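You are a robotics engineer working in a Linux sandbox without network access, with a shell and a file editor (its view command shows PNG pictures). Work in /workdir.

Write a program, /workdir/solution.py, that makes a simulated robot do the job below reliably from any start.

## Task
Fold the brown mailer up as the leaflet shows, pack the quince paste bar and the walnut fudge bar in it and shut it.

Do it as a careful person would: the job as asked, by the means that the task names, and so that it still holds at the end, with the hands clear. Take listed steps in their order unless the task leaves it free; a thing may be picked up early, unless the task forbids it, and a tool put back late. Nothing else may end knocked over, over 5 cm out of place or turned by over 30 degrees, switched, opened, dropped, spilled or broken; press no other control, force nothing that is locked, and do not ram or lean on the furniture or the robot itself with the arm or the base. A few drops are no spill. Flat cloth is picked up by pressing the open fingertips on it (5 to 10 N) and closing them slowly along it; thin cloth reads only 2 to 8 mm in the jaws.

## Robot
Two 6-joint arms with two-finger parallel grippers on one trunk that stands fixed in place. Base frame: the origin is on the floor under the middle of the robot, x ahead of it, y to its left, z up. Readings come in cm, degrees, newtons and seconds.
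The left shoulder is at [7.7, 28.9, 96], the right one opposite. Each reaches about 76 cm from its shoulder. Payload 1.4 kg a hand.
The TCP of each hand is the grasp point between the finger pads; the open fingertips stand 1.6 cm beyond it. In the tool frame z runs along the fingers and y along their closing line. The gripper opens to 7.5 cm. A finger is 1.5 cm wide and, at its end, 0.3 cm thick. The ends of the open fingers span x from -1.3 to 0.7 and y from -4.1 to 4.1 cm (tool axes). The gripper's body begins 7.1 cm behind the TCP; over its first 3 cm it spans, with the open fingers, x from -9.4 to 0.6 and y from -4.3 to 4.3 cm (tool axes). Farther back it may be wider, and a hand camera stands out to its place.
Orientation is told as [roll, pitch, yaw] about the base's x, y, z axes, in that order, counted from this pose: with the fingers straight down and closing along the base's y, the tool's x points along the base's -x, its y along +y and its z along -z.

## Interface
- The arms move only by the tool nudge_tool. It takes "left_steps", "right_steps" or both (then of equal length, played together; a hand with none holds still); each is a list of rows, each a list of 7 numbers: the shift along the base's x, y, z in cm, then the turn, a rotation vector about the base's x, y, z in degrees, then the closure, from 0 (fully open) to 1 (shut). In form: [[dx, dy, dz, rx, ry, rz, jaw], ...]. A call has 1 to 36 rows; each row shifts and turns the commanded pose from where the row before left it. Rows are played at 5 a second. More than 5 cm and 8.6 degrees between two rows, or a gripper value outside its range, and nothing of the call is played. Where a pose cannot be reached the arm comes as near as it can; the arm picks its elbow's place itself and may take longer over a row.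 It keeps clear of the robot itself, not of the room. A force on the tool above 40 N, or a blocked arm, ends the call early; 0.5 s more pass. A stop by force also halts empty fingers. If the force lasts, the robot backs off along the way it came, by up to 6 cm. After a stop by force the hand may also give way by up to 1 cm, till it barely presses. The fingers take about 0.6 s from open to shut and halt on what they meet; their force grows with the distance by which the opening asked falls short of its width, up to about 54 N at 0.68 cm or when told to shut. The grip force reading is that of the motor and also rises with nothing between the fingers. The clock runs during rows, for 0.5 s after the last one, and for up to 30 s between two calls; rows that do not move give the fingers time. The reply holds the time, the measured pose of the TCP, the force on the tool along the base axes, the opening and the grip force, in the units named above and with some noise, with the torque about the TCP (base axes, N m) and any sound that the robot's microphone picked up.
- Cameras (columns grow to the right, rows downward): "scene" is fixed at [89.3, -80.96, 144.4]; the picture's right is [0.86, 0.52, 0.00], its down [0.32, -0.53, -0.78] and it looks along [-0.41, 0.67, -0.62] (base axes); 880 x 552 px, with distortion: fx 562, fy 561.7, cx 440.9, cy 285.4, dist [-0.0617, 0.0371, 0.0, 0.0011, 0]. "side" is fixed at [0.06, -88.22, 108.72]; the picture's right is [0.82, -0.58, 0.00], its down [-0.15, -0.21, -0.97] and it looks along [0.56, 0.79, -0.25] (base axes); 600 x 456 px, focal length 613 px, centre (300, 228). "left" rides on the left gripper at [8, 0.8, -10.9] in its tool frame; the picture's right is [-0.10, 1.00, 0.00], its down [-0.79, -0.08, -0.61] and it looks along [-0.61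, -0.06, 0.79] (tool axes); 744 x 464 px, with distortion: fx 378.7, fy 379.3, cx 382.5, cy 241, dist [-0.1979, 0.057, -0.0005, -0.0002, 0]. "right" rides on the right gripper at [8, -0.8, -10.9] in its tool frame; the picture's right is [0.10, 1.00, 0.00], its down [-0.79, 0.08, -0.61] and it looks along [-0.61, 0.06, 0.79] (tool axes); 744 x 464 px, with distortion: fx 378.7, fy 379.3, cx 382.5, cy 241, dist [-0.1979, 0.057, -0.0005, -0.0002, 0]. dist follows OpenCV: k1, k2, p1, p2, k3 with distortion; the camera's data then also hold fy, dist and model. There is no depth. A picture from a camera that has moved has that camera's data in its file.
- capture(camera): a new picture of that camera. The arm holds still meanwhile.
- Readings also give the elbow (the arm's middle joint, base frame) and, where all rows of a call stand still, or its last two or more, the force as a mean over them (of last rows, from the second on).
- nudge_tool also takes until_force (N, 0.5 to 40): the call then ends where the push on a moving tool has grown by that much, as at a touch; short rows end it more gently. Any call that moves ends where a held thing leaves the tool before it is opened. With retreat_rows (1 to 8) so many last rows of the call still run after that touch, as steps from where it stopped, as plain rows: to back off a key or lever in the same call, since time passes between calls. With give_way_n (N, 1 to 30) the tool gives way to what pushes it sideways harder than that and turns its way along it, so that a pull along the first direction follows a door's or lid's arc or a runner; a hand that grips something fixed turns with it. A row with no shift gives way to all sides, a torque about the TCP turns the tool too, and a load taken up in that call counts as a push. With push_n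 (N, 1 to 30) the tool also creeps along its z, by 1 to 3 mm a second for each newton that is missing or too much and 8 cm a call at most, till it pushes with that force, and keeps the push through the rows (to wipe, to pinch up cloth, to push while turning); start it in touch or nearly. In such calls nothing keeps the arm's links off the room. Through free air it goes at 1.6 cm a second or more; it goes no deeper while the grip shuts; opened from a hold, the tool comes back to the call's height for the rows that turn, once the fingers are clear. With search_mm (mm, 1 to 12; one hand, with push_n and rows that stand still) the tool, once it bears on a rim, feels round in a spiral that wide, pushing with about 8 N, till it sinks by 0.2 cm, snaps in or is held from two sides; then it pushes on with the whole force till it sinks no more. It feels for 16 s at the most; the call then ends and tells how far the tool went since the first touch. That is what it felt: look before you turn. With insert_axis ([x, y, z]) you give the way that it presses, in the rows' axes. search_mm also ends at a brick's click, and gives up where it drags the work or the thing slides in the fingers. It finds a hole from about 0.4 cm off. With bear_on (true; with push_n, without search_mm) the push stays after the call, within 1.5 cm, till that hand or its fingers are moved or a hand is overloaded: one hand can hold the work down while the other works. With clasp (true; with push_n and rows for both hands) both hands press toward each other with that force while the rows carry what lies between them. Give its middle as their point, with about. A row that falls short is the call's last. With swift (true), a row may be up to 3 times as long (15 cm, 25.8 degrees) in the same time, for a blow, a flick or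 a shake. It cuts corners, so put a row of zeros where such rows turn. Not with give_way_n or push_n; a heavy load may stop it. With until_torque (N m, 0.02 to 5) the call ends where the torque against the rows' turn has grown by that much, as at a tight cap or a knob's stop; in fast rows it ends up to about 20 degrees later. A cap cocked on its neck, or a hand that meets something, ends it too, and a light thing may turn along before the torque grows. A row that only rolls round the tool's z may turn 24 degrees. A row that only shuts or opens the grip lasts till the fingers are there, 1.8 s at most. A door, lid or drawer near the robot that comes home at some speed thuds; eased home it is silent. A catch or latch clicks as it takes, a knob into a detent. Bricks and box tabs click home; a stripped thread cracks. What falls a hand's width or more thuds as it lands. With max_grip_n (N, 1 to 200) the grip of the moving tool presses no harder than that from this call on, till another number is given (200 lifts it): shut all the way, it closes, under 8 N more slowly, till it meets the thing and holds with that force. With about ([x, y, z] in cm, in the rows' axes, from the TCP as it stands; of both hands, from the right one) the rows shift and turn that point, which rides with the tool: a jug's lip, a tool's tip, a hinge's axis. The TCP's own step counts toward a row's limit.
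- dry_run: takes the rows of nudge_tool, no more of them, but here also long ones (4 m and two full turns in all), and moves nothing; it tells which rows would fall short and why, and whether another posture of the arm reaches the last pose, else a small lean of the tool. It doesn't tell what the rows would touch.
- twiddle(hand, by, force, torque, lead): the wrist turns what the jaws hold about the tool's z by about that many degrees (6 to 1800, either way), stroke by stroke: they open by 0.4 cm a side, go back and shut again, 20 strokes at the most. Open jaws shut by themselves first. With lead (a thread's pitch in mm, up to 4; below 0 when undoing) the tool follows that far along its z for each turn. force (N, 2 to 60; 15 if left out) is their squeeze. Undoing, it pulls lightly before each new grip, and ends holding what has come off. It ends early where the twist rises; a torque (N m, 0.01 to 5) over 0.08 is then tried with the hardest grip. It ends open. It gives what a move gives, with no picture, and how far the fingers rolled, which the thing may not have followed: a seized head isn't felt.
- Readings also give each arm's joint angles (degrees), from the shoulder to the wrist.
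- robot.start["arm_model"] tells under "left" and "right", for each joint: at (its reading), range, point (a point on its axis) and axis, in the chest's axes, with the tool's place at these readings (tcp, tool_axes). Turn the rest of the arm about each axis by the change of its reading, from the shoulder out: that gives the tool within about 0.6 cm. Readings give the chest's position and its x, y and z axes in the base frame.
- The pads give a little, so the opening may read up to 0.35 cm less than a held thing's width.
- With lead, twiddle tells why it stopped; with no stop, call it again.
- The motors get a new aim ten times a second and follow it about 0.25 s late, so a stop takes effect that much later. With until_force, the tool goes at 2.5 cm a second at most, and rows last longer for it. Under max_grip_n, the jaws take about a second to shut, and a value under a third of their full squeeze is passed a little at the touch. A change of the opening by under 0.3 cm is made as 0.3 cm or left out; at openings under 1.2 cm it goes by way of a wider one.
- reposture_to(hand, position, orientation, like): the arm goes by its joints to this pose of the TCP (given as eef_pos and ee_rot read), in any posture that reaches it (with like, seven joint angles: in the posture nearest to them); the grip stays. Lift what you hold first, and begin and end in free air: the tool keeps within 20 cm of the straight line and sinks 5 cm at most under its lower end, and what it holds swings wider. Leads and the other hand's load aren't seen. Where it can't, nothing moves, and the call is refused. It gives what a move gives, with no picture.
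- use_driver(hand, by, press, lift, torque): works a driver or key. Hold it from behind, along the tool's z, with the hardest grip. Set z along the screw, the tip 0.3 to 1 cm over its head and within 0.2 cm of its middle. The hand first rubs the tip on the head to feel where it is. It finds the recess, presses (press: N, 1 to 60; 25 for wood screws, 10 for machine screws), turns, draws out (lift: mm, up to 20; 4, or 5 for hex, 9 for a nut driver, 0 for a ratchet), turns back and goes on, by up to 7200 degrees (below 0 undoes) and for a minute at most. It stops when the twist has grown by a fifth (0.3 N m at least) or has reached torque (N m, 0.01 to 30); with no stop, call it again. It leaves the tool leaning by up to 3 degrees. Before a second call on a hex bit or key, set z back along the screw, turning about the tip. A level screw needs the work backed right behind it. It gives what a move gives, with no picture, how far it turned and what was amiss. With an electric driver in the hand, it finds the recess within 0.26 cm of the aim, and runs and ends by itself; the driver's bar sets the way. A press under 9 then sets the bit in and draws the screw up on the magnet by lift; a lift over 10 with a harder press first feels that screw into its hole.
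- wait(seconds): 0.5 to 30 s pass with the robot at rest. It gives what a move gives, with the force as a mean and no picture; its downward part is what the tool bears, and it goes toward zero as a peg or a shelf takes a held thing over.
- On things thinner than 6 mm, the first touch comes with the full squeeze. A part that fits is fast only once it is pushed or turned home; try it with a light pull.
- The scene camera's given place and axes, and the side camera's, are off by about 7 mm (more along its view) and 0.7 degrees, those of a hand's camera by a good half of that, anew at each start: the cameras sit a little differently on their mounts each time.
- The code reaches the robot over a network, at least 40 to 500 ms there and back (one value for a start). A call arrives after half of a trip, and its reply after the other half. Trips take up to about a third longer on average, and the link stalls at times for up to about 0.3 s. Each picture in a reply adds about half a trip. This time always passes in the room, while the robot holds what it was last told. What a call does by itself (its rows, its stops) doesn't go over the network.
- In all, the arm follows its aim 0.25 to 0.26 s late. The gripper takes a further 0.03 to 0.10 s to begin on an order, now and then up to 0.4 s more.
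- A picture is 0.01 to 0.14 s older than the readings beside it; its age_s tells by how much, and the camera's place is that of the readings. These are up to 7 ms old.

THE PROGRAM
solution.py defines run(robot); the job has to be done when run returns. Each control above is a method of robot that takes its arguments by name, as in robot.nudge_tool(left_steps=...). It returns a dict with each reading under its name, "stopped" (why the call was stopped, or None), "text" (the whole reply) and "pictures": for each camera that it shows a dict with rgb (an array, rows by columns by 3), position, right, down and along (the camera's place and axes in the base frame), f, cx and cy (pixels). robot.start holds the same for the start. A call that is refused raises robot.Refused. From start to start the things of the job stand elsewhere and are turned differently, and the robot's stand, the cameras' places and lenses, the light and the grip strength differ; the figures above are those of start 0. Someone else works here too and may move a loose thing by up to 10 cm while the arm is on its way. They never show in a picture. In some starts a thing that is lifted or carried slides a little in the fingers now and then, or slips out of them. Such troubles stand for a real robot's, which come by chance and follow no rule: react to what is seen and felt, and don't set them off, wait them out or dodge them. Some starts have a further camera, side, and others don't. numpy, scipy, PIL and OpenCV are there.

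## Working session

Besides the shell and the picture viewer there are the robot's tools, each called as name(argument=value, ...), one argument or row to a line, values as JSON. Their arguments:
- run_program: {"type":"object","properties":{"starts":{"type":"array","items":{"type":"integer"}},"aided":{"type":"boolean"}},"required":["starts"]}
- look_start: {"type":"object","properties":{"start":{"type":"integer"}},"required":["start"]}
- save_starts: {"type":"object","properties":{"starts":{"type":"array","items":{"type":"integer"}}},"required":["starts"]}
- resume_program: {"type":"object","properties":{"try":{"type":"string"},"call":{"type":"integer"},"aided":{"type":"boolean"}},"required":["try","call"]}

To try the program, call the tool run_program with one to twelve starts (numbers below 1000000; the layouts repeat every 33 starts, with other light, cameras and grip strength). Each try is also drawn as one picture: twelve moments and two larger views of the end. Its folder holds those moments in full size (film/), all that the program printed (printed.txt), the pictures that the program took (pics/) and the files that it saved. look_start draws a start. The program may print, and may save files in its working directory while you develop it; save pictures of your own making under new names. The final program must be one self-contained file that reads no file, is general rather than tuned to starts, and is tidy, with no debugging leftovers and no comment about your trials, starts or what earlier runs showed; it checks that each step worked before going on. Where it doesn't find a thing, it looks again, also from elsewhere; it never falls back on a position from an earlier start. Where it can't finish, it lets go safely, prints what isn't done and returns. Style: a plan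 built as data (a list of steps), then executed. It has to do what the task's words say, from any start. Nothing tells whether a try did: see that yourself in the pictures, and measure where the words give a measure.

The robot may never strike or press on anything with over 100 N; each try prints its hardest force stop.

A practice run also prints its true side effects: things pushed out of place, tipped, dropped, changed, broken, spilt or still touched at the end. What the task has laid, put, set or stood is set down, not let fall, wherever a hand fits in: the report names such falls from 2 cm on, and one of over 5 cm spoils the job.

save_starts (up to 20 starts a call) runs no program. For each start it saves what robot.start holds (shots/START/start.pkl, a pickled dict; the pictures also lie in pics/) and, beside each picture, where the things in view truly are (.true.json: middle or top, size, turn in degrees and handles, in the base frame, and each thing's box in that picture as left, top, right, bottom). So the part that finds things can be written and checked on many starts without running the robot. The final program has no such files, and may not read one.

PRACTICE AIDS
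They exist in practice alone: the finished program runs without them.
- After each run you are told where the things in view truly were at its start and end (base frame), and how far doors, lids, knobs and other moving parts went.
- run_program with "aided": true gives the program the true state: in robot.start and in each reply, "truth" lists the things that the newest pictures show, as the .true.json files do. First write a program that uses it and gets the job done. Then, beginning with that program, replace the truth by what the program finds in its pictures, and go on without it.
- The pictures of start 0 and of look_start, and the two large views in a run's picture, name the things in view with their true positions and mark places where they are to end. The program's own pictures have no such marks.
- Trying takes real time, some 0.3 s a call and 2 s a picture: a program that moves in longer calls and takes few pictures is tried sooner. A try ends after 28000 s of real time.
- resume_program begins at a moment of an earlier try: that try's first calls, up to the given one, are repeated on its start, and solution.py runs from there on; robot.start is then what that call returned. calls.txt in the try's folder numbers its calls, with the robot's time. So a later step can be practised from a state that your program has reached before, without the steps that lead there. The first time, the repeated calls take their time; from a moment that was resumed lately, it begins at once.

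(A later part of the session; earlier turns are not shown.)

```bash
cd /workdir; cat src/60_skills.py
```

```text
# ---------------------------------------------------------------- handling the card

FIN = vec(-1.8, 0, 0.45)        # a point on the sloping edge of the fingers, on the side away from the camera
# Pairs of places on the blank's rim between which two fingertips can hold it, in both orders and on both halves:
# for each place u, v and the bearing from which it is open.
NOOKS = [[(s * u, v, 90 - s * (90 - way)) for u, v, way in pair[::order]] for s, order, pair in product(
    (1, -1), (1, -1), ([(14.7, 6.3, 45), (-14.7, -6.3, 225)], [(10.2, 12.2, 20), (-10.2, 12.2, 160)],
                       [(10.2, 12.2, 20), (-14.7, -6.3, 225)], [(8.6, 22.6, 35), (-14.7, -6.3, 225)],
                       [(0, 28.4, 90), (0, -11.6, -90)]))]
EAR_FOLDED = 70
AHEAD = vec(1, 0, 0)
FACING = vec(41, 0, -90)        # the mailer's place once its front and back wall stand: lid away from the robot


def hand_toward(direction):
    return "left" if direction[1] > 0 else "right"


def homeward(body, hand, point):
    return unit(level(body.arms[hand].points[0] - point))


def ease_off(body, shifts):
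    """Take the push off hands where they have got to, and draw them away."""
    routes = {}
    for hand, shift in shifts.items():
        arm = body.arms[hand]
        here = replace(arm.aim, point=arm.tip(arm.aim.at))
        routes[hand] = [here.moved(0.1 * unit(shift)), here.moved(shift)]
    body.move(routes)


def crosswise(body):
    """Where the flat blank is to lie: with its lid to the left or to the right, whichever is nearer."""
    yaw = 180 * round(body.belief.place[2] / 180)
    return vec(body.depth, -9 * cos(yaw), yaw)


def slide_routes(place, motion, nooks, lean):
    """The aims of two fingertips that stand on the table and carry the flat blank along between two of its nooks."""
    floors = [panel_poses(place + motion * share, [])["floor"] for share in np.linspace(0, 1, 7)]
    points = np.array([carry(floor, [(u, v, 0) for u, v, _ in nooks]) for floor in floors])
    routes = {}
    for hand, nook, own, other in zip(HANDS, nooks, points.swapaxes(0, 1), points.swapaxes(0, 1)[::-1]):
        inwards, ways, out = unit(other - own), unit(np.gradient(own, axis=0)), bearing(place[2] + nook[2])
        backs = np.cross(UP, inwards) * SIDE[hand]
        tools = [leaning(np.interp(point[0], (28, 56), (3, lean)), back, back) for point, back in zip(own, backs)]
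        if own[:, 0].min() < 28:        # the camera is turned aside, where it has no room toward the robot
            tools = [leaning(30, bearing(-90 * SIDE[hand]), bearing(-90 * SIDE[hand]))] * len(own)
        aims = [Aim(point + 0.2 * inward + 0.7 * abs(tool[2, 0]) * UP, tool, 1, 4.5 * inward + 2 * way - 3 * UP)
                for point, tool, inward, way in zip(own, tools, inwards, ways)]
        routes[hand] = [aims[0].moved(2 * out + 7 * UP), aims[0].moved(2 * out + 0.7 * UP),
                        aims[0].moved(2 * out, -3 * UP), aims[0].moved(0, -4 * out - 3 * UP)] + aims
    return routes


def slide_blank(body):
    """Take the flat blank between two fingertips, and slide and turn it as far toward its place as they reach."""
    place = body.belief.place.copy()
    gap = crosswise(body) - place

    def skew(routes):
        """How far the fingertips stand behind one another, at the worst; too near the robot counts as well."""
        left, right = (np.array([aim.point for aim in routes[hand]]) for hand in HANDS)
        return np.degrees(np.arccos(unit(left - right)[:, 1].min())) + 8 * max(0, near - np.r_[left, right][:, 0].min())

    for near, share, lean in product((29, 24), (1, 0.8, 0.6, 0.4, 0.2), (15, 30)):
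        choices = sorted((slide_routes(place, gap * share, nooks, lean) for nooks in NOOKS), key=skew)
        routes = next((routes for routes in choices if skew(routes) < 48 and body.reaches(routes)), None)
        if routes:
            break
    else:
        raise Trouble("the mailer is out of reach")
    body.travel({hand: route[0] for hand, route in routes.items()})
    if body.look() > 1:
        raise Trouble("the mailer has been moved")
    body.move({hand: route[1] for hand, route in routes.items()}, pace=2.5)
    body.move({hand: route[2:4] for hand, route in routes.items()}, pace=0.6, rest=1)
    body.trace({hand: route[4:] for hand, route in routes.items()}, pace=1, most=(0.6, 0.6, 0.3))
    ease_off(body, {hand: 6 * UP - level(route[-1].force) / 4 for hand, route in routes.items()})
    body.belief.state[Belief.PLACE] += gap * share
    body.belief.loosen(1.5, 5)


def hold_down(body, hand, point, tool, press=18):
    down = Aim(point, tool, 1)
    body.move({hand: [withdrawn(down, 7), withdrawn(down, 0.7)]}, pace=3)
    body.move({hand: down.moved(0, -press * UP)}, pace=0.6)


def against_holder(body, hand, aims, **options):
    """Take one hand through its aims while the other holds the mailer down and takes up half the sideways push."""
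    hold = body.arms[OTHER[hand]].aim
    body.move({hand: aims, OTHER[hand]: [hold.moved(0, hold.force * UP - level(aim.force) / 2) for aim in aims]},
              **options)


def spot(name, reach, along, depth=0.0):
    """A point of the flat blank: from a panel's hinge outward, along the hinge, and below the panel's middle."""
    panel = PANELS[name]
    return panel.pivot + panel.out * reach + panel.axis * along - UP * depth


def springback(name, angle):
    """The moment with which a crease resists being folded slowly."""
    return PANELS[name].stiffness * min(angle, 0.35 * angle + 12)


def edge_tool(out, lean, dip=0, yaw=0):
    """A tool whose jaws close across an edge: it dips on its camera's side, leans outward and swings that side out."""
    camera = np.cross(out, UP) * -np.sign(out[1])
    return turn(np.cross(camera, out) * yaw) @ turn(np.cross(UP, out) * lean) @ leaning(dip, camera, camera)


def meet_edge(body, hand, push):
    """Set a fingertip on the table beside a flat panel and slide it up to the edge that it is to push on."""
    out = -unit(level(push.force))
    body.travel({hand: push.moved(1.5 * out + 7 * UP)})
    body.move({hand: push.moved(1.2 * out + 0.7 * UP)}, pace=3)
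    route = [push.moved(1.2 * out, -2 * UP), push.moved(0, -2 * UP - 5 * out),
             push.moved(0, level(push.force) - 2 * UP)]
    against_holder(body, hand, route, pace=0.5)


def wedge_up(body, hand, name, u, opening=3.4):
    """Get a finger under a flat panel and raise it till its crease has given.

    The fingertip rocks on the table while its high corner presses on the panel's edge and takes that along.
    Then the finger leans back, so that its low corner goes into the gap.
    """
    panel, jaw = PANELS[name], closure(opening)
    out, edge = body.way(*panel.out), vec(u, 0, 0) + panel.out * (panel.hinge + panel.reach)

    def rocking(lean, dip, yaw, push):
        tool = edge_tool(out, lean, dip, yaw)
        height = abs(tool[2]) @ (1.3, 0.3, 0)
        return Aim(body.at(*edge) + height * UP, tool, jaw, -2 * UP - push * out, pad(tool, out, opening) - (0.7, 0, 0))

    def lifting(angle):
        tool, push = edge_tool(out, 45), 0.5 + 2 * springback(name, min(angle, 15)) / panel.reach
        point = carry(body.panel(name, {name: angle}), edge)
        return Aim(point, tool, jaw, push * (UP - out), pad(tool, out, opening) - (0, 0, 1.3))

    meet_edge(body, hand, rocking(10, 0, 14, 8))
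    poses = [(10, 0, 14, 8), (10, 24, 14, 8), (28, 24, 4, 8), (45, 18, 0, 4)]
    against_holder(body, hand, [rocking(*now) for pair in zip(poses, poses[1:]) for now in np.linspace(*pair, 12)[1:]])
    against_holder(body, hand, [lifting(angle) for angle in range(11, 47, 7)], pace=0.25, rest=8)
    free = lifting(24)
    against_holder(body, hand, [free.moved(0), free.moved(3 * out), free.moved(6 * out + 5 * UP)], pace=1.5)
    body.belief.guess(name, 18, 8)


def pry_flap(body, hand, opening=3.4):
    """Press a finger against a side flap's edge and raise it by friction, till the inner wall's crease has given."""
    arm, name, out = body.arms[hand], f"{hand} inner wall", body.way(SIDE[hand], 0, 0)

    def prying(curl, push):
        place, tool = body.panel(name, flap(hand, 0, curl)), edge_tool(out, 15 - curl / 2)
        force = place[:3, :3] @ (-SIDE[hand] * push, 0, 1 + min(curl, 26) / 20)
        return Aim(carry(place, (SIDE[hand] * 22, 0, 0.1)), tool, closure(opening), force, pad(tool, out, opening))

    def overshoot(aim):
        return (aim.point - arm.tip(aim.at)) @ out

    meet_edge(body, hand, prying(0, 8))
    start, lift = overshoot(prying(0, 8)), 0
    for curl in np.linspace(0, 44, 7):
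        goal = prying(curl, np.interp(curl, (30, 44), (8, 6.5)))
        against_holder(body, hand, [goal.moved(lift * UP, goal.force)], pace=0.15, rest=12 * (curl == 44))
        if overshoot(goal) > start + 0.8:
            break
        lift = np.clip(lift + 0.5 * (goal.point - arm.tip(goal.at))[2], -1, 1.2)
    here = replace(arm.aim, point=arm.tip(arm.aim.at))
    against_holder(body, hand, [here.moved(0.5 * out), here.moved(2 * out), here.moved(4.5 * out + 6 * UP)], pace=1.5)
    for crease in hangs_on(name)[:2]:
        body.belief.guess(crease, 11, 6)


def open_gap(body, creases, least, action):
    """Work on a flat panel till it stays far enough off the table for a fingertip to go under it."""
    for _ in range(3):
        if sum(map(body.belief.angle, creases)) < least:
            action()
            body.look()
    if sum(map(body.belief.angle, creases)) < 0.75 * least:
        raise Trouble(f"the {creases[-1]} does not come off the table")


def pressing(body, name, angles, point, tool, extra=0.0):
    """The aim at which a shut fingertip holds a panel, and the creases that it hangs on, at these angles."""
    place = body.panel(name, angles)
    force = springback(name, angles[name]) / ((point - PANELS[name].pivot) @ PANELS[name].out) + extra
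    return Aim(carry(place, point), tool, 1, place[:3, 2] * force)


def near_side(body):
    """The sign of u on the robot's side, when the mailer lies crosswise."""
    return -np.sign(body.way(1, 0, 0)[0])


def wall_aims(body, name, angles, reach=4.6, **options):
    """The aims at which a fingertip holds the front or the back wall at these angles."""
    panel = PANELS[name]
    point = spot(name, reach, 3 * near_side(body) * panel.axis[0], 0.4)
    tool = leaning(55, body.way(*panel.out), -AHEAD)
    return [pressing(body, name, {name: angle}, point, tool, **options) for angle in angles]


def slip_under(body, hand, name, u, depth):
    """Slide a shut fingertip along the table under the raised edge of a panel."""
    panel = PANELS[name]
    out = body.way(*panel.out)
    low = Aim(body.at(u, 0, 0.3) + out * (panel.hinge + panel.reach), leaning(55, out, -AHEAD), 1)
    body.move({hand: [low.moved(2 * out + 2 * UP), low.moved(1.5 * out, -1.5 * UP)]}, pace=1.5)
    body.trace({hand: [low.moved(-share * depth * out, -3 * out) for share in (0.3, 0.7, 1)]})


def overfold_wall(body, hand, name, angles):
    """Push a wall past upright and hold it there till its crease has given."""
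    body.belief.guess(name, 68, 10)
    body.trace({hand: wall_aims(body, name, (*angles, 120, 120))})
    body.wait(3)
    body.move({hand: [aim.moved(0) for aim in wall_aims(body, name, (80, 50))]})


def raise_front_wall(body):
    body.belief.settle()
    back, u = body.way(0, 1, 0), 3 * near_side(body)
    hand, tool = hand_toward(-back), leaning(25, back, -AHEAD)
    body.travel({OTHER[hand]: Aim(body.at(u, 5, 10), tool, 1)})
    hold_down(body, OTHER[hand], body.at(u, 1, BOARD), tool)
    open_gap(body, ["front wall"], 9, partial(wedge_up, body, hand, "front wall", u))
    slip_under(body, hand, "front wall", u, 1.8)
    overfold_wall(body, hand, "front wall", (25, 45, 65, 85, 105))
    ease_off(body, {hand: -6 * back + 5 * UP, OTHER[hand]: 3 * back + 9 * UP})


def raise_back_wall(body):
    """Lift the lid by its tuck flap till the back wall stays off the table, then get behind that wall and raise it."""
    back, u = body.way(0, 1, 0), 3 * near_side(body)
    hand, holding, tool = hand_toward(back), leaning(32, -back, -AHEAD), leaning(55, back, -AHEAD)
    holder = OTHER[hand]

    def around(radius, angle):
        return Aim(body.at(u, 5.65 + radius * cos(angle), radius * sin(angle)), tool, 1)

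    body.travel({holder: Aim(body.at(0, -6, 13), holding, 1),
                 hand: Aim(body.at(0, 32, 12), leaning(15, back, -AHEAD), 0.55)})
    lying = body.belief.angle("back wall") < 20
    if lying and body.belief.angle("tuck flap") < 9:
        body.move({holder: Aim(body.at(0, 10, 9), holding, 1)}, pace=3)
        hold_down(body, holder, body.at(u, 16.5, BOARD), holding)
        open_gap(body, ["tuck flap"], 9, partial(wedge_up, body, hand, "tuck flap", u))
        ease_off(body, {holder: 8 * UP})
    hold_down(body, holder, body.at(u, 0, BOARD), holding)
    body.belief.guess("back wall", 45, 20)
    if lying:
        radius = np.interp(body.belief.angle("tuck flap"), (20, 55), (19.7, 16.8))
        slip_under(body, hand, "tuck flap", u, 22.7 - radius)
        body.move({hand: [around(radius - angle / 90, angle) for angle in range(10, 101, 15)]}, pace=1.2, rest=8)
        body.move({hand: [around(20, 80), around(24, 55)]}, pace=2.5)
    body.move({hand: [around(25, 30), around(17, 11)]}, pace=2.5)
    body.trace({hand: [around(9, 19)]})
    overfold_wall(body, hand, "back wall", (40, 55, 70, 85, 105))
    ease_off(body, {hand: 5 * back + 1 * UP, holder: -3 * back + 9 * UP})
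    body.move({hand: body.arms[hand].aim.moved(14 * back + 5 * UP)}, pace=3)
    body.belief.guess("lid", 0, 5)


def squeeze_walls(body, angle=148):
    """Fold the front and the back wall toward each other, so far that they spring back to upright."""
    walls = {hand_toward(body.way(*PANELS[name].out)): name for name in ("front wall", "back wall")}
    outs = {hand: body.way(*PANELS[name].out) for hand, name in walls.items()}
    firsts = {hand: wall_aims(body, name, [body.belief.angle(name)], 5.3)[0] for hand, name in walls.items()}
    body.travel({hand: aim.moved((17 if walls[hand] == "back wall" else 8) * outs[hand] + 6 * UP)
                 for hand, aim in firsts.items()})
    body.move({hand: [aim.moved(4 * outs[hand]), aim.moved(outs[hand])] for hand, aim in firsts.items()})
    routes = {}
    for hand, name in walls.items():
        routes[hand] = [aim.moved(0, level(aim.force) * 0.3 - UP) for aim in wall_aims(body, name, (80, 95), 4.9)]
        routes[hand] += [aim.moved(0, aim.force * 0.7) for aim in wall_aims(body, name, (108, 120), 4.9)]
        routes[hand] += wall_aims(body, name, [131], 4.9)
        routes[hand] += wall_aims(body, name, [141], 4.9, extra=6) + wall_aims(body, name, [angle] * 3, 4.9, extra=13)
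    body.trace(routes, rest=2, leeway=1.8)
    body.wait(4)
    body.move({hand: [aim.moved(0, aim.force * share)
                      for aim, share in zip(wall_aims(body, name, (120, 95, 70)), (0.6, 0.1, 0))]
               for hand, name in walls.items()}, pace=1)
    body.move({hand: body.arms[hand].aim.moved(9 * outs[hand] + 3 * UP) for hand in HANDS})
    for name in walls.values():
        body.belief.guess(name, 87, 6)
    for hand in HANDS:
        body.belief.guess(f"{hand} front ear", -7, 10)
        body.belief.guess(f"{hand} back ear", -15, 12)
    body.belief.guess("lid", -6, 5)
    body.belief.loosen(1.5, 4)


def gap_to(body, goal):
    return np.r_[goal[:2] - body.belief.place[:2], wrap(goal[2] - body.belief.place[2])]


def turn_by_front_wall(body):
    """Pinch the standing front wall and turn the mailer to face the robot, as far as the wrist allows."""
    place, wall, gap = body.belief.place.copy(), body.panel("front wall"), gap_to(body, FACING)
    hand = hand_toward(body.at(0, -20, 0))
    grip, floor = carry(wall, spot("front wall", 2.6, 0)), body.panel("floor")
    upright = wall[:3, :3] @ PANELS["front wall"].out

    def stroke(side, share):
        across = side * wall[:3, 0]
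        start = pose(grip, np.stack([across, np.cross(-upright, across), -upright], 1))
        places = [panel_poses(place + gap * part, [])["floor"] @ np.linalg.inv(floor) @ start
                  for part in np.linspace(0, share, 7)]
        return [Aim(there[:3, 3], there[:3, :3], 1) for there in places]

    side, share = next((side, share) for share in np.linspace(1, 0, 11) for side in (1, -1)
                       if body.reaches({hand: stroke(side, share)}, margin=8))
    route = stroke(side, share)
    start = replace(route[0], jaw=0.6)
    body.travel({hand: start.moved(9 * upright)})
    body.move({hand: start})
    body.move({hand: route[0]}, rest=4, max_grip_n=15)
    body.move({hand: route[1:]}, pace=1)
    end = replace(route[-1], jaw=0.6)
    body.move({hand: [end, end]}, rest=2)
    body.move({hand: end.moved(9 * UP)})
    body.belief.state[Belief.PLACE] += gap * share
    body.belief.loosen(1, 4)
    for name in ("front wall", "back wall"):
        body.belief.guess(name, body.belief.angle(name) - 2, 3)


def in_box(hand, out=15, back=28, roll=0):
    """A tool that leans to its own side and toward the robot, its camera turned from the robot toward that side."""
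    up = unit(vec(-np.tan(np.radians(back)), -SIDE[hand] * np.tan(np.radians(out)), 1))
    return leaning(np.degrees(np.arccos(up[2])), level(up), bearing(180 + SIDE[hand] * roll))


def fold_ear(body, hand, wall, angle=146):
    """Sweep an ear inward past square. The fingertip pushes low, so that the ear's wall is swayed little."""
    name, end = f"{hand} {wall} ear", 1 if wall == "back" else -1

    def aim(now, reach, height):
        back = np.interp(now, (30, 90), (10, 20) if wall == "back" else (20, 5))
        point = vec(SIDE[hand] * (9 + reach), end * (5.65 + height), -0.25)
        push = pressing(body, name, {name: now}, point, in_box(hand, 30, back, -72))
        return push.moved(0, push.force - UP * np.linalg.norm(push.force) * 0.6 * (now > 80))

    first = aim(body.belief.angle(name) - 25, 4.4, 2.2).moved(0)
    outside = first.moved(body.way(SIDE[hand] * 6, 0, 0))
    body.move({hand: [outside.moved(8 * UP), outside, first]}, pace=2)
    path = [(10, 4.4, 2.2), (40, 4.3, 2.4), (70, 4, 2.8), (95, 3.7, 2.6), (115, 3.7, 2.1), (132, 3.7, 1.7)]
    body.trace({hand: [aim(*step) for step in path + [(angle, 3.7, 1.3)] * 3]}, rest=1)
    body.move({hand: [aim(now, 3.7, 1.5).moved(0, -push * UP) for now, push in ((115, 1), (90, 0), (65, 0))]}, pace=1)
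    body.move({hand: body.arms[hand].aim.moved(body.way(SIDE[hand] * 6, 0, 4))})
    body.belief.guess(name, 85, 10)


def fold_ears(body, hand):
    body.travel({hand: Aim(body.at(SIDE[hand] * 20, 0, 13), in_box(hand, 30, 5, -72), 1)})
    hold_floor(body, OTHER[hand])
    for wall in ("front", "back"):
        if body.belief.angle(f"{hand} {wall} ear") < EAR_FOLDED:
            fold_ear(body, hand, wall)
            body.belief.guess(f"{wall} wall", min(body.belief.angle(f"{wall} wall"), 81), 4)
    leave_floor(body, OTHER[hand])


def flap(hand, rise, curl):
    """The crease angles of a side flap whose outer wall has risen and whose inner wall has curled so far."""
    return {f"{hand} outer wall": rise, f"{hand} wall top": curl / 2, f"{hand} inner wall": curl / 2}


def astride(body, hand, lean, back=25):
    """A tool whose jaws close across a side wall, leaning outward and toward the robot."""
    front = body.way(0, -1, 0)
    return turn(np.cross(UP, body.way(SIDE[hand], 0, 0)) * lean) @ leaning(back, front, front)


def roll_aims(body, hand, path):
    """Aims for the inner fingertip on a side flap. Where no opening is given, the outer one backs the outer wall."""
    name, out, aims = f"{hand} inner wall", body.way(SIDE[hand], 0, 0), []
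    for rise, curl, reach, lean, opening in path:
        tool = astride(body, hand, lean, np.interp(lean, (30, 55), (25, 12)))
        push = pressing(body, name, flap(hand, rise, curl), spot(name, reach, 0, 0.2) - (0, 1, 0), tool)
        if opening is None:
            opening = (9.55 - abs(body.local(push.point)[0])) / cos(lean)
            push.force = push.force * UP - 2 * out
        aims.append(replace(push, jaw=closure(opening), at=pad(tool, -out, opening)))
    return aims


def straighten_walls(body, hand):
    """Nudge the front and the back wall upright: leaning, they hold their ears too high for a flap to roll over."""
    out, back = body.way(SIDE[hand], 0, 0), body.way(0, 1, 0)
    touch = Aim(body.at(SIDE[hand] * 7.5, -6.2, 3.2), in_box(hand, 30, 20, -72), 1)
    body.travel({hand: touch.moved(-3.5 * back + 8 * UP)})
    body.move({hand: [touch.moved(-3.5 * back), touch.moved(0, 2 * back)]}, pace=1.5, rest=6)
    body.move({hand: [touch.moved(-1.5 * back), touch.moved(-3 * back + 11 * UP)]}, pace=1.5)
    touch = Aim(body.at(SIDE[hand] * 7.8, 6.5, 2.8), astride(body, hand, 50, 0), 1)
    way_in = [touch.moved(11 * out + 3 * back + 5 * UP), touch.moved(8 * out + 4.5 * back), touch.moved(4.5 * back)]
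    body.travel({hand: touch.moved(10 * out - 8 * back + 12 * UP)})
    body.move({hand: way_in}, pace=2.5)
    body.move({hand: touch.moved(0, -2 * back)}, pace=1, rest=6)
    body.move({hand: [touch.moved(1.5 * back), touch.moved(8 * out + 2 * back), touch.moved(12 * out + 8 * UP)]})
    for name in ("front wall", "back wall"):
        body.belief.guess(name, 86, 4)


def hold_floor(body, hand):
    tool = in_box(hand, 10, 24)
    body.travel({hand: Aim(body.at(SIDE[hand] * 4, -5, 13), tool, 1)})
    hold_down(body, hand, body.at(SIDE[hand] * 2, -0.3, BOARD), tool)


def leave_floor(body, hand):
    ease_off(body, {hand: -12 * in_box(hand, 10, 24)[:, 2]})
    body.move({hand: body.arms[hand].aim.moved(body.way(SIDE[hand] * 14, 0, 0))}, pace=3)


def roll_flap(body, hand):
    """Roll a side flap up, over the ears and down into the box.

    Once the outer wall stands, the fingertip shoves close above the narrow top: only there does the top's crease give.
    """
    arm, out, creases = body.arms[hand], body.way(SIDE[hand], 0, 0), list(flap(hand, 0, 0))
    giving = np.clip(sum(map(body.belief.angle, creases[1:])), 8, 26) + 27
    rising = [(10, 28, 4.4, 55, 0), (30, 40, 4.4, 55, 0), (50, 48, 3.8, 45, 3), (70, 54, 3, 35, 6)]
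    shoving = [(90, giving, 1.3, 32, 6.6), (90, giving + 18, 1.5, 30, 6.6)]
    over = [(90, 85, 1.9, 24, 5), (90, 105, 1.9, 16, None), (90, 120, 2.2, 8, None)]
    aims = [aim.moved(0, aim.force - shove * out) for path, shove in ((rising, 0), (shoving, 2.5), (over, 0))
            for aim in roll_aims(body, hand, path)]
    low = Aim(body.at(SIDE[hand] * 21.5, -1, 0.4), astride(body, hand, 55, 12), 1)
    body.travel({hand: low.moved(4 * out + 6 * UP)})
    body.move({hand: [low.moved(3 * out + 2 * UP), low.moved(2 * out), low.moved(-0.8 * out)]}, pace=1.5)
    for name, angle, spread in zip(creases, (52, 50, 12), (8, 3, 15)):      # where it springs to, should it slip
        body.belief.guess(name, angle, spread)
    body.trace({hand: aims}, most=(2, 2, 1.5))
    if (arm.tip(arm.aim.at) - aims[-1].point) @ out > 0.9:
        raise Trouble(f"the {hand} side flap does not roll over")
    leave_floor(body, OTHER[hand])
    body.trace({hand: roll_aims(body, hand, [(90, *step, 0, None) for step in ((135, 3), (149, 4), (156, 5.2))])})


def across_wall(body, hand, height, opening, push=0):
    """The aim at which the outer finger lies against a side wall and the other is inside the box."""
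    middle = min(9, 9.6 - opening / 2)
    return Aim(body.at(SIDE[hand] * middle, -1, height), astride(body, hand, 0), closure(opening), -push * UP)


def close_wall(body, hand):
    """Squeeze a rolled flap low down, till its tabs have slid over the floor to their slots."""
    arm, out = body.arms[hand], body.way(SIDE[hand], 0, 0)
    body.move({hand: across_wall(body, hand, 1.3, arm.opening + 0.2)})
    body.move({hand: across_wall(body, hand, 1.3, 0.6)}, pace=0.4, rest=4, max_grip_n=200)
    if arm.opening > 1:
        body.set_jaws(hand, 0.1)
    if not 0.7 < arm.opening < 1.25:
        raise Trouble(f"the {hand} side wall does not close")
    body.belief.state[Belief.PLACE] += out * (out @ (arm.tip() - arm.aim.point))
    for name, angle in zip(flap(hand, 0, 0), (89.6, 75, 104)):
        body.belief.guess(name, angle, 3)


def stroke_wall(body, hand):
    """Stroke a doubled wall down till its tabs click. The grip is sought at which the pads just slide."""
    arm, opening = body.arms[hand], 0.8
    for _ in range(5):
        body.set_jaws(hand, 1.7)
        if body.heard("click"):
            break
        body.move({hand: across_wall(body, hand, 2.9, 1.7)}, rest=1)
        body.set_jaws(hand, opening)
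        for push in (14, 18, 22, 25):
            body.move({hand: across_wall(body, hand, 2.9, opening, push)}, rest=3)
            slid = arm.tip()[2] < TABLE + 1.7
            if slid or body.heard("click"):
                break
        body.move({hand: replace(arm.aim, point=arm.tip()).moved(0)})
        opening += -0.04 if slid else 0.03
    body.move({hand: replace(across_wall(body, hand, 2.5, 0), jaw=0.3 if body.heard("click") else 0)}, rest=2)
    body.move({hand: withdrawn(arm.aim, 10)})


def press_wall(body, hand):
    """Lay the fingers' sloping edges on a double wall and press its tabs home."""
    out = body.way(SIDE[hand], 0, 0)
    top = Aim(body.at(SIDE[hand] * 8.8, -0.6, 6.4), leaning(38, out, -out), 0.45, at=FIN)
    body.travel({hand: top.moved(3 * UP + out)})
    body.move({hand: [top.moved(0.5 * UP), top.moved(0, -18 * UP)]}, pace=1, rest=8)
    body.move({hand: [top, top.moved(5 * UP + 4 * out)]})


def fold_side(body, hand):
    """Fold a side flap over its ears into a double wall."""
    belief, creases = body.belief, list(flap(hand, 0, 0))

    def doubled():
        outer, top, inner = map(belief.angle, creases)
        return outer > 82 and top + inner > 160

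    if doubled():
        body.travel({hand: across_wall(body, hand, 11, 4.4).moved(body.way(SIDE[hand] * 0.8, -4, 0))})
        body.move({hand: across_wall(body, hand, 1.3, 4.4).moved(body.way(SIDE[hand] * 0.8, 0, 0))})
    else:
        hold_floor(body, OTHER[hand])
        leaning_out = min(belief.angle("front wall"), belief.angle("back wall")) < 82
        if f"{OTHER[hand]} lock" not in body.done and (belief.angle(creases[0]) < 20 or leaning_out):
            straighten_walls(body, hand)
        open_gap(body, creases[1:], 5, partial(pry_flap, body, hand))
        roll_flap(body, hand)
    close_wall(body, hand)
    stroke_wall(body, hand)
    if not body.heard("click"):
        stand_back(body)
    if doubled():
        press_wall(body, hand)
    belief.loosen(1, 4)
    if body.heard("click"):
        body.sounds.clear()
        body.done.add(f"{hand} lock")
        for name in (*creases, f"{hand} front ear", f"{hand} back ear"):
            belief.fix(name, 89.5)
        for name in ("front wall", "back wall"):
            belief.guess(name, 87, 2.5)
```

```bash
cd /workdir; cat src/65_bars.py
```

```text
# ---------------------------------------------------------------- handling the bars

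BAR_GRIP = 5
TABLE_GRID = np.moveaxis(np.mgrid[18:76:0.2, -66:60:0.2, TABLE:TABLE + 1][..., 0], 0, -1)
WORK_WIDTH = 37         # the folding needs the table clear this far to either side


@dataclass(frozen=True)
class Bar:
    """A kind of bar: its wrapper's colour, its size, and the height at which it is to lie in the box."""
    name: str
    colour: str
    size: tuple
    shelf: float

    def sightings(self, picture):
        """The patches of its colour that have its size: for each how poor the view is, and the place (x, y, yaw)."""
        plane = TABLE_GRID + UP * 0.62 * self.size[2]
        masks = [sample(like, picture.project(plane)) > 0.5 for like in picture.likenesses(self.colour)]
        for coloured, doubt in zip(masks, (0, 5, 200)):
            count, patches = cv2.connectedComponents(cv2.dilate(np.uint8(coloured), np.ones((13, 13), np.uint8)))
            for patch in (patches == number for number in range(1, count)):
                points = plane[coloured & patch]
                middle, sides, yaw = cv2.minAreaRect(points[:, :2].astype(np.float32))
                yaw += 90 * (sides[1] > sides[0])
                sight = turn(-UP * yaw) @ (picture.place[:3, 3] - (*middle, points[0, 2]))
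                expected = self.size[:2] + self.size[2] * abs(sight[:2] / sight[2])
                whole = len(points) > 350 and masks[1][patch].sum() > 150 and points[:, 0].min() > plane[0, 0, 0]
                on_table = sample(picture.standing, picture.project(points)).mean() < 0.4
                if whole and on_table and (abs(np.sort(sides)[::-1] - expected) < (1.8, 1.2)).all():
                    place = vec(*middle, yaw)
                    cut = sample(picture.hidden, picture.project(self.rim(place) + points[0] * UP), 1).any()
                    yield np.linalg.norm(sight) + 100 * cut + doubt, place

    def find(self, pictures):
        """Its place on the table as the best view shows it, or None."""
        found = [sighting for picture in pictures for sighting in self.sightings(picture)]
        return min(found, key=lambda sighting: sighting[0])[1] if found else None

    def lies_in(self, picture, box):
        """Whether a picture shows both its ends on its shelf in the box, and other colours beside it."""
        ends, beside = (block(along, across, [1]) * self.size + self.shelf * UP for along, across in (
            ((-0.45, -0.39, 0.39, 0.45), (-0.3, 0, 0.3)), (np.linspace(-0.4, 0.4, 5), (-0.75, 0.75))))
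        return any(search([(picture, like, ends, beside)], box, (2.5, 2.5, 30), (0.5, 0.5, 6), 1)[1] > 0.65
                   for like in picture.likenesses(self.colour))

    def rim(self, place):
        corners = block(np.linspace(-0.5, 0.5, 7), (-0.5, 0.5), [0]) * self.size
        return carry(pose(level(place), turn(UP * place)), corners)


QUINCE = Bar("quince paste bar", "red", (13.0, 4.6, 1.9), BOARD)
FUDGE = Bar("walnut fudge bar", "yellow", (12.5, 4.4, 1.7), BOARD + QUINCE.size[2])


def find_bar(body, bar):
    """Look for a bar on the table in the last pictures, and then from other places."""
    body.bars[bar] = bar.find(body.pictures)
    for y, side in ((36, 170), (20, 150), (46, 185)):
        if body.bars[bar] is None:
            body.travel({hand: viewpoint(vec(50, -s * y, TABLE), bearing(-s * side), 44, 50)
                         for hand, s in SIDE.items()}, rest=1)
            pictures = [body.picture(camera) for camera in ("scene",) + HANDS]
            body.bars[bar] = bar.find(pictures)
    if body.bars[bar] is None:
        raise Trouble(f"the {bar.name} is not to be seen")
    return body.bars[bar]


def bar_grips(body, hand, place, leans):
    """The ways to hold a bar across its middle that a hand reaches; the tool leans toward one end of it."""
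    middle, end = vec(*place[:2], TABLE + 0.55), bearing(place[2])
    end = end * np.sign(end @ homeward(body, hand, middle))
    grips = [Aim(middle, leaning(lean, side * end, side * end), 0) for lean in leans for side in (1, -1)]
    return [grip for grip in grips if body.reaches({hand: [over_bar(grip), grip]}, margin=5)]


def over_bar(grip):
    """The aim from which the hand's camera sees the whole of a bar that it is about to take."""
    return grip.moved(9 * UP + 2 * grip.axes[:, 0] - 12 * level(grip.axes[:, 2]))


def rake(body, hand, place):
    """Hook both fingertips behind a bar that lies out of reach and draw it nearer."""
    middle = vec(*place[:2], TABLE + 0.6)
    home, across = homeward(body, hand, middle), bearing(place[2] + 90)
    way = unit(home + 0.5 * across * np.sign(across @ home))
    beyond = -(4.2 + 6 * abs(bearing(place[2]) @ way)) * way
    hook = Aim(middle, leaning(48, way, way), 0.3)
    body.travel({hand: hook.moved(7 * UP + 4 * way)})
    body.move({hand: [hook.moved(beyond + 3 * UP), hook.moved(beyond)]}, pace=1.5)
    body.move({hand: hook.moved(9 * way, 1.5 * way)}, pace=1)
    ease_off(body, {hand: 7 * UP - 2 * way})


def apart(first, second):
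    """How far two places of a bar are from each other, its turn included."""
    return np.linalg.norm([*(first - second)[:2], wrap(2 * (first - second)[2]) / 20])


def take_bar(body, bar, leans):
    """Go to a bar, looking twice more on the way, grip it lightly and lift it just off the table. Gives the hand."""
    place = find_bar(body, bar)
    hand = hand_toward(place)
    if not bar_grips(body, hand, place, leans):
        rake(body, hand, place)
        raise Trouble(f"the {bar.name} had to be drawn nearer first")
    for higher in (0, 5, 0, 3):
        grips = bar_grips(body, hand, place, leans)
        if not grips:
            break
        body.travel({hand: over_bar(grips[0]).moved(higher * UP)}, rest=1)
        seen = bar.find([body.picture(hand)])
        if seen is None:
            continue
        aimed, place = place, seen
        if apart(place, aimed) < 2.5:
            tool = turn(UP * wrap(2 * (place - aimed)[2]) / 2) @ grips[0].axes
            grip = Aim(vec(*place[:2], grips[0].point[2]), tool, 0)
            body.move({hand: grip.moved(3.5 * UP)}, rest=1)
            last = bar.find([body.picture(hand)])
            if last is not None and apart(last, place) < 1.2:
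                body.move({hand: grip}, pace=1.2)
                body.move({hand: replace(grip, jaw=1)}, rest=9, max_grip_n=BAR_GRIP)
                body.move({hand: replace(grip.moved(1.6 * UP), jaw=1)}, pace=1)
                body.bars[bar] = None
                still_held(body, hand, bar)
                return hand
    raise Trouble(f"the {bar.name} is not where it was seen")


def still_held(body, hand, bar):
    if abs(body.arms[hand].opening - bar.size[1]) > 0.6:
        raise Trouble(f"the {bar.name} is not in the jaws")


def set_bar_down(body, hand, bar, aim):
    """Lower a held bar till it rests, open the jaws a little and draw them out."""
    still_held(body, hand, bar)
    body.move({hand: [aim.moved(1.3 * UP), aim.moved(-0.2 * UP)]}, pace=1.2, rest=1)
    free = replace(aim, jaw=closure(bar.size[1] + 0.9))
    body.move({hand: free}, rest=3)
    body.move({hand: [free.moved(2.5 * UP), free.moved(9 * UP)]}, pace=1.5)


def room_around(body, bar, place):
    """How far a bar at this place lies from the blank's way to where it is folded, and from the room for folding."""
    rim = bar.rim(place)
    card = np.vstack([panel.rim[::3] for panel in PANELS.values()])
    swept = np.vstack([carry(pose(level(there), turn(UP * there)), card)
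                       for there in np.linspace(body.belief.place, crosswise(body), 9)])
    return min(np.linalg.norm(rim[:, None] - swept, axis=2).min() - 1, abs(rim[:, 1]).min() - WORK_WIDTH)


def out_of_the_way(body, bar):
    place = body.bars.get(bar)
    if place is None or room_around(body, bar, place) < -0.5:
        return False
    return bool(bar_grips(body, hand_toward(place), place, [20]))


def clear_bar(body, bar):
    """Put a bar aside where it is clear of the folding, unless it lies so already."""
    find_bar(body, bar)
    if out_of_the_way(body, bar):
        return
    hand = take_bar(body, bar, (20, 30, 5, -10))
    held = body.arms[hand].aim
    spots = [vec(x, -SIDE[hand] * y, 0) for y in (42, 45, 48) for x in (43, 47)]
    spot = max(spots, key=lambda place: min(room_around(body, bar, place), 2))
    heading = np.degrees(np.arctan2(held.axes[1, 0], held.axes[0, 0]))
    aside = Aim(vec(*spot[:2], TABLE + 0.55), turn(UP * wrap(180 - heading)) @ held.axes, 1)
    body.travel({hand: aside.moved(1.3 * UP)}, pace=2)
    set_bar_down(body, hand, bar, aside)
    body.bars[bar] = spot


def seen_in_box(body, bar, hand):
    """Look down into the box for a bar."""
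    body.travel({hand: viewpoint(body.at(0, -3, 2), body.way(SIDE[hand] * 0.95, -0.3, 0), 28, 62)}, rest=1)
    if bar.lies_in(body.picture(hand), body.belief.place):
        body.done.add(bar)
    return bar in body.done


def pack_bar(body, bar):
    """Lay a bar lengthwise in the middle of the box, on whatever lies there already."""
    if body.bars[bar] is None:
        if seen_in_box(body, bar, "left"):
            return
        stand_back(body)
    hand = take_bar(body, bar, [20])

    def holding(u, v, z):
        out = body.way(SIDE[hand], 0, 0)
        return Aim(body.at(SIDE[hand] * u, v, z), turn(body.way(11, 0, 0)) @ leaning(20, out, out), 1)

    body.travel({hand: holding(22, -3, 2.5), OTHER[hand]: watching(body, OTHER[hand], *VIEWS[0])}, pace=2)
    body.look(OTHER[hand])
    still_held(body, hand, bar)
    body.move({hand: [holding(20, -1.5, 8.5), holding(0, -1.5, 8.5)]}, pace=2)
    still_held(body, hand, bar)
    body.move({hand: holding(0, -0.6, 6)}, pace=1)
    set_bar_down(body, hand, bar, holding(0, -0.2, bar.shelf + 0.55))
    body.move({hand: body.arms[hand].aim.moved(body.way(SIDE[hand] * 3, -2, 4))})
    seen_in_box(body, bar, hand)
```

```bash
cd /workdir; cat src/10_base.py src/20_mailer.py src/30_arm.py
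```

```text
"""Fold the brown mailer, pack the two bars in it and shut it.

Lengths are in cm, angles in degrees, forces in N. The mailer's own axes are u (to its right), v (toward its lid)
and z (up from the table). A filter fits a hinged model of the mailer to its outline in the pictures and learns
the errors of the arms and cameras along with it. PLAN, at the end, lists the steps and the check on each.
"""
import re
from contextlib import suppress
from copy import copy
from dataclasses import dataclass, field, replace
from functools import partial
from itertools import product
from typing import Callable

import cv2
import numpy as np
from scipy.ndimage import map_coordinates
from scipy.spatial.transform import Rotation

TABLE = 74.0
HANDS = ("left", "right")
SIDE = {"left": -1, "right": 1}
OTHER = {"left": "right", "right": "left"}
UP = np.array([0.0, 0.0, 1.0])


class Trouble(Exception):
    """A step did not go as it should."""


class OutOfReach(Trouble):
    """A move was not begun, because a hand cannot follow it."""


# ---------------------------------------------------------------- geometry

def vec(*values):
    return np.array(values, float)


def unit(vector):
    return vector / (np.linalg.norm(vector, axis=-1, keepdims=True) + 1e-12)


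def sin(degrees):
    return np.sin(np.radians(degrees))


def cos(degrees):
    return np.cos(np.radians(degrees))


def turn(vector):
    return cv2.Rodrigues(np.radians(np.asarray(vector, float)))[0]


def turn_between(first, second):
    return Rotation.from_matrix(second @ first.T).as_rotvec(degrees=True)


def pose(position, axes):
    matrix = np.eye(4)
    matrix[:3, :3], matrix[:3, 3] = axes, position
    return matrix


def swing(pivot, vector):
    """The motion that turns about a point."""
    axes = turn(vector)
    return pose(pivot - axes @ pivot, axes)


def shifted(error):
    """The motion by a shift and a turn, given as six numbers."""
    return pose(error[:3], turn(error[3:6]))


def carry(matrix, points):
    return np.asarray(points, float) @ matrix[:3, :3].T + matrix[:3, 3]


def squared(axes):
    left, _, right = np.linalg.svd(np.asarray(axes, float))
    return left @ right


def wrap(degrees):
    return (degrees + 180) % 360 - 180


def fill(mask, pixels):
    cv2.fillPoly(mask, [np.round(pixels * 4).astype(np.int32)], 1, shift=2)


# ---------------------------------------------------------------- the mailer

BOARD = 0.3
CREASE_STIFFNESS = 0.028        # N cm per degree, for each cm of crease


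def both_halves(half):
    return half + [(-u, v) for u, v in reversed(half)]


@dataclass
class Panel:
    """A piece of the flat blank, hinged to its parent along u or v; `out` points away from the hinge."""
    parent: str
    hinge: float
    out: tuple
    corners: list

    def __post_init__(self):
        self.out = vec(*self.out, 0)
        self.axis = np.cross(self.out, UP)
        self.pivot = self.out * self.hinge + UP * BOARD / 2
        corners = np.array([(u, v, BOARD / 2) for u, v in self.corners])
        if np.cross(corners, np.roll(corners, -1, 0))[:, 2].sum() < 0:
            corners = corners[::-1]
        outward = corners @ self.out
        self.reach = outward.max() - self.hinge
        self.stiffness = CREASE_STIFFNESS * np.ptp(corners[outward < outward.min() + 0.01] @ self.axis)
        rim, along = [], []
        for a, b in zip(corners, np.roll(corners, -1, 0)):
            count = max(1, round(np.linalg.norm(b - a) / 0.45))
            rim += [a + (b - a) * (i + 0.5) / count for i in range(count)]
            along += [unit(b - a)] * count
        self.rim, self.along = np.array(rim), np.array(along)
        self.shape = np.zeros((600, 600), np.uint8)
        fill(self.shape, 10 * corners[:, :2] + 300)

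    def hides(self, eyes, points):
        """Whether the panel lies between eyes and points, both given as if the blank lay flat."""
        near, far = eyes[..., 2:] - BOARD / 2, points[..., 2:] - BOARD / 2
        crossing = points + (eyes - points) * far / (far - near)
        column, row = np.moveaxis(np.clip(10 * crossing[..., :2] + 300, 0, 599).astype(int), -1, 0)
        return ((near * far < 0) & (abs(far) > 0.2))[..., 0] & (self.shape[row, column] > 0)


def blank():
    panels = {
        "floor": Panel(None, 0, (0, 1), both_halves([(9.32, -5.65), (9.32, 5.65)])),
        "front wall": Panel("floor", 5.65, (0, -1), both_halves(
            [(0.3, -10.75), (0.85, -11.15), (1.07, -11.78), (9, -11.78), (9, -5.65)])),
        "back wall": Panel("floor", 5.65, (0, 1), both_halves([(9, 5.65), (9, 11.76)])),
        "lid": Panel("back wall", 11.76, (0, 1), both_halves([(8.22, 11.76), (8.22, 22.7)])),
        "tuck flap": Panel("lid", 22.7, (0, 1), both_halves(
            [(7.72, 22.7), (7.72, 26.2), (7.44, 27.2), (6.7, 27.93), (5.72, 28.22)])),
    }
    ear = [(9, 5.97), (13.9, 5.97), (14.2, 6.25), (14.2, 10.03), (11.75, 11.39), (9, 11.59)]
    inner = [(16.1, 5.39), (22, 5.1), (22, 4.05), (22.27, 3.85), (22.27, 2.1), (22, 1.9)]
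    wing = [(8.22, 12), (9.4, 12.36), (10.6, 13.1), (12.05, 14.72), (13.38, 16.75), (13.38, 20.3), (8.22, 22.1)]
    for side, s in SIDE.items():
        for name, parent, hinge, corners in (
                ("front ear", "front wall", 9, [(u, -v) for u, v in ear]),
                ("back ear", "back wall", 9, ear),
                ("outer wall", "floor", 9.32, [(9.32, -5.8), (15.42, -5.8), (15.42, 5.8), (9.32, 5.8)]),
                ("wall top", f"{side} outer wall", 15.42, [(15.42, -5.42), (16.1, -5.4), (16.1, 5.4), (15.42, 5.42)]),
                ("inner wall", f"{side} wall top", 16.1, inner + [(u, -v) for u, v in reversed(inner)]),
                ("wing", "lid", 8.22, wing)):
            panels[f"{side} {name}"] = Panel(parent, hinge, (s, 0), [(s * u, v) for u, v in corners])
    return panels


PANELS = blank()
CREASES = list(PANELS)[1:]


def panel_poses(place, angles):
    """Where each panel is carried to, for the mailer at (x, y, yaw) with these crease angles."""
    poses = {"floor": pose((place[0], place[1], TABLE), turn(UP * place[2]))}
    for name, angle in zip(CREASES, angles):
        panel = PANELS[name]
        poses[name] = poses[panel.parent] @ swing(panel.pivot, panel.axis * angle)
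    return poses


def hangs_on(name):
    """The creases between the floor and this panel."""
    return [] if name == "floor" else [name] + hangs_on(PANELS[name].parent)


def is_card(point):
    """Whether a point of the flat blank's plane lies on the blank or close by it."""
    return any(cv2.pointPolygonTest(panel.rim[:, :2].astype(np.float32), tuple(point[:2]), True) > -0.8
               for panel in PANELS.values())


# ---------------------------------------------------------------- the arms

TIP = vec(0, 0, 1.6)
CAMERA = vec(8, 0, -10.9)
FULL_OPENING = 7.5
FINGERS_DOWN = np.diag([-1.0, 1.0, -1.0])
JOINTS = [0, 1, 3, 4, 5, 6]
STIFFNESS = vec(80, 80, 80, 10, 10, 10)             # N m per radian
STRENGTH = vec(11.5, 11.5, 11.5, 2.8, 2.8, 2.8)     # N m
FLEX = 0.07                                         # the links' share in a joint's give, which its reading misses
FRICTION = vec(0.25, 0.6, 0.55, 0.5, 0.35, 0.3)     # degrees by which a joint trails its command
BALL = unit(np.array(list(product((-1, 0, 1), repeat=3)), float))
# An arm's flaws: joint offsets, its foot's shift and turn, its camera's shift and turn.
FLAW_SPREAD = vec(1.5, 1.5, 1.5, 3, 3, 3, 1, 0.7, 0.5, 0.4, 0.4, 0.4, 0.3, 0.3, 0.3, 0.4, 0.4, 0.4)


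def closure(opening):
    return 1 - opening / FULL_OPENING


def block(xs, ys, zs):
    return np.array(list(product(xs, ys, zs)), float)


def hand_parts(opening):
    """The fingers, the gripper's body, the wrist and the camera, each given by its corners in the tool's axes."""
    blade = [(0.7, 0, 1.6), (0.7, 0.3, 1.6), (-0.7, 0, 1.6), (-0.7, 0.3, 1.6), (-4.5, 0, -2), (-4.5, 1.2, -2)]
    finger = np.vstack([blade, block((0.9, -9), (0, 2.5), (-4.7, -6.5))]) + (0, opening / 2, 0)
    return [finger, finger * (1, -1, 1), block((0.9, -9.4), (-4.5, 4.5), (-6, -9)),
            block((-1.3, -7.3), (-3, 3), (-9, -24)), block((-1, 10), (-1.8, 1.8), (-9.5, -13.5))]


class Arm:
    """One arm: its kinematics, its last readings and its last command."""

    def __init__(self, name, start):
        model, chest = start["arm_model"][name], np.array(start["chest position"])
        self.name = name
        self.zero = np.array(model["at"])[JOINTS]
        self.limits = np.array(model["range"])[JOINTS].T
        self.points = np.array(model["point"])[JOINTS] + chest
        self.axes = unit(np.array(model["axis"])[JOINTS])
        self.tool = pose(np.array(model["tcp"]) + chest, squared(np.array(model["tool_axes"]).T))
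        self.flaws, self.asked = np.zeros(len(FLAW_SPREAD)), np.array(start[f"{name}_joint angles"])[JOINTS]
        self.read(start)
        self.jaw = round(closure(self.opening), 2)
        self.command, self.asked = self.reading, self.joints
        self.aim_here()

    def read(self, reply):
        tilt = Rotation.from_euler("xyz", reply[f"{self.name}_ee_rot"], degrees=True).as_matrix()
        joints = np.array(reply[f"{self.name}_joint angles"])[JOINTS]
        self.joints = joints - FLEX * (self.asked - joints)
        self.flex = self.chain(self.joints)[0] @ np.linalg.inv(self.chain(joints)[0])
        self.reading = self.flex @ pose(reply[f"{self.name}_eef_pos"], tilt @ FINGERS_DOWN)
        self.opening = reply[f"{self.name}_width"]
        self.force = np.array(reply[f"{self.name}_ft_force"])

    def aim_here(self):
        self.goal, self.lead = self.joints, np.zeros(6)
        self.aim = Aim(self.tip(), self.true_pose()[:3, :3], self.jaw)

    def chain(self, joints):
        """The tool's pose, and a point on each joint's axis with that axis."""
        motion, points, axes = np.eye(4), [], []
        for point, axis, angle in zip(self.points, self.axes, joints - self.zero):
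            points.append(motion[:3, :3] @ point + motion[:3, 3])
            axes.append(motion[:3, :3] @ axis)
            motion = motion @ swing(point, axis * angle)
        return motion @ self.tool, np.array(points), np.array(axes)

    def foot(self, flaws):
        return pose(flaws[6:9], np.eye(3)) @ swing(self.points[0], flaws[9:12])

    def correction(self, joints, flaws):
        """The motion from where the tool is read to where it is."""
        return self.foot(flaws) @ self.chain(joints + flaws[:6])[0] @ np.linalg.inv(self.chain(joints)[0])

    def true_pose(self):
        return self.correction(self.joints, self.flaws) @ self.reading

    def tip(self, at=TIP):
        return carry(self.true_pose(), at)

    def parts(self, whole):
        """Points on the hand's convex parts and, for the whole arm, on its links."""
        shares, tool = np.linspace(0, 1, 6)[:, None, None, None], self.true_pose()
        parts = [carry(tool, (part[:, None] * shares + part * (1 - shares)).reshape(-1, 3))
                 for part in hand_parts(self.opening)]
        points = self.chain(self.joints + self.flaws[:6])[1]
        links = [(np.linspace(a, b, 4)[:, None] + 4.8 * BALL).reshape(-1, 3) for a, b in zip(points[:4], points[1:])]
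        return parts + links if whole else parts[:3]

    def solve(self, aim, joints):
        """The joint readings that bring the tool truly to an aim, and by how far they miss it.

        Where the joints do not allow all, the tool's point is kept rather than its stance: 1 cm counts as 14 degrees.
        """
        target, (low, high) = np.linalg.inv(self.foot(self.flaws)) @ aim.pose(), self.limits + [[2], [-2]]
        for _ in range(40):
            tool, points, axes = self.chain(joints + self.flaws[:6])
            here = carry(tool, aim.at)
            gap = np.r_[carry(target, aim.at) - here, turn_between(tool[:3, :3], target[:3, :3]) / 14]
            slope = np.vstack([np.radians(np.cross(axes, here - points).T), axes.T / 14])
            slope *= np.where(gap @ slope > 0, joints < high, joints > low)
            step = np.linalg.solve(slope.T @ slope + 1e-4 * np.eye(6), gap @ slope)
            if abs(step).max() < 0.01:
                break
            joints = np.clip(joints + step * min(1, 20 / abs(step).max()), low, high)
        return joints, np.linalg.norm(gap)

    def posture(self, aim):
        """Like solve, but from an easy posture that faces the aim."""
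        x, y, _ = carry(aim.pose(), (0, 0, -18)) - self.points[0]
        easy = vec(self.zero[0], 15, 85, 50, 90, 0)
        now = self.chain(easy)[0][:3, 3] - self.points[0]
        easy[0] += self.axes[0, 2] * np.degrees(np.arctan2(y, x) - np.arctan2(now[1], now[0]))
        for share in (1 / 3, 2 / 3, 1):
            tool = self.chain(easy + self.flaws[:6])[0]
            easy, miss = self.solve(Aim(carry(tool, TIP), tool[:3, :3], 0).toward(aim, share), easy)
        return easy, miss

    def command_for(self, aim):
        """The joint angles to ask for, to take the arm on to an aim: they lead it by its friction and give."""
        goal, miss = self.solve(aim, self.goal)
        if miss > 1.5:
            raise OutOfReach(f"the {self.name} hand cannot reach {np.round(aim.point, 1)}")
        self.lead = np.clip(self.lead + 2 * (goal - self.goal), -FRICTION, FRICTION)
        self.goal = goal
        tool, points, axes = self.chain(goal)
        torque = np.cross(axes, carry(tool, aim.at) - points) @ aim.force / 100
        torque /= max(1, abs(torque / STRENGTH).max())
        return np.clip(goal + self.lead + (1 + FLEX) * np.degrees(torque / STIFFNESS), *self.limits + [[1], [-1]])


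@dataclass
class Aim:
    """Where a point of the tool is to be, how the tool stands, the jaws' closure and the push at that point."""
    point: np.ndarray
    axes: np.ndarray
    jaw: float
    force: np.ndarray = field(default_factory=lambda: np.zeros(3))
    at: np.ndarray = field(default_factory=TIP.copy)

    def pose(self):
        return pose(self.point - self.axes @ self.at, self.axes)

    def toward(self, other, share):
        def mix(a, b):
            return a + (b - a) * share
        return Aim(mix(carry(self.pose(), other.at), other.point),
                   turn(turn_between(self.axes, other.axes) * share) @ self.axes,
                   mix(self.jaw, other.jaw), mix(self.force, other.force), other.at)

    def moved(self, shift, force=(0, 0, 0)):
        return replace(self, point=self.point + shift, force=vec(*force))
```

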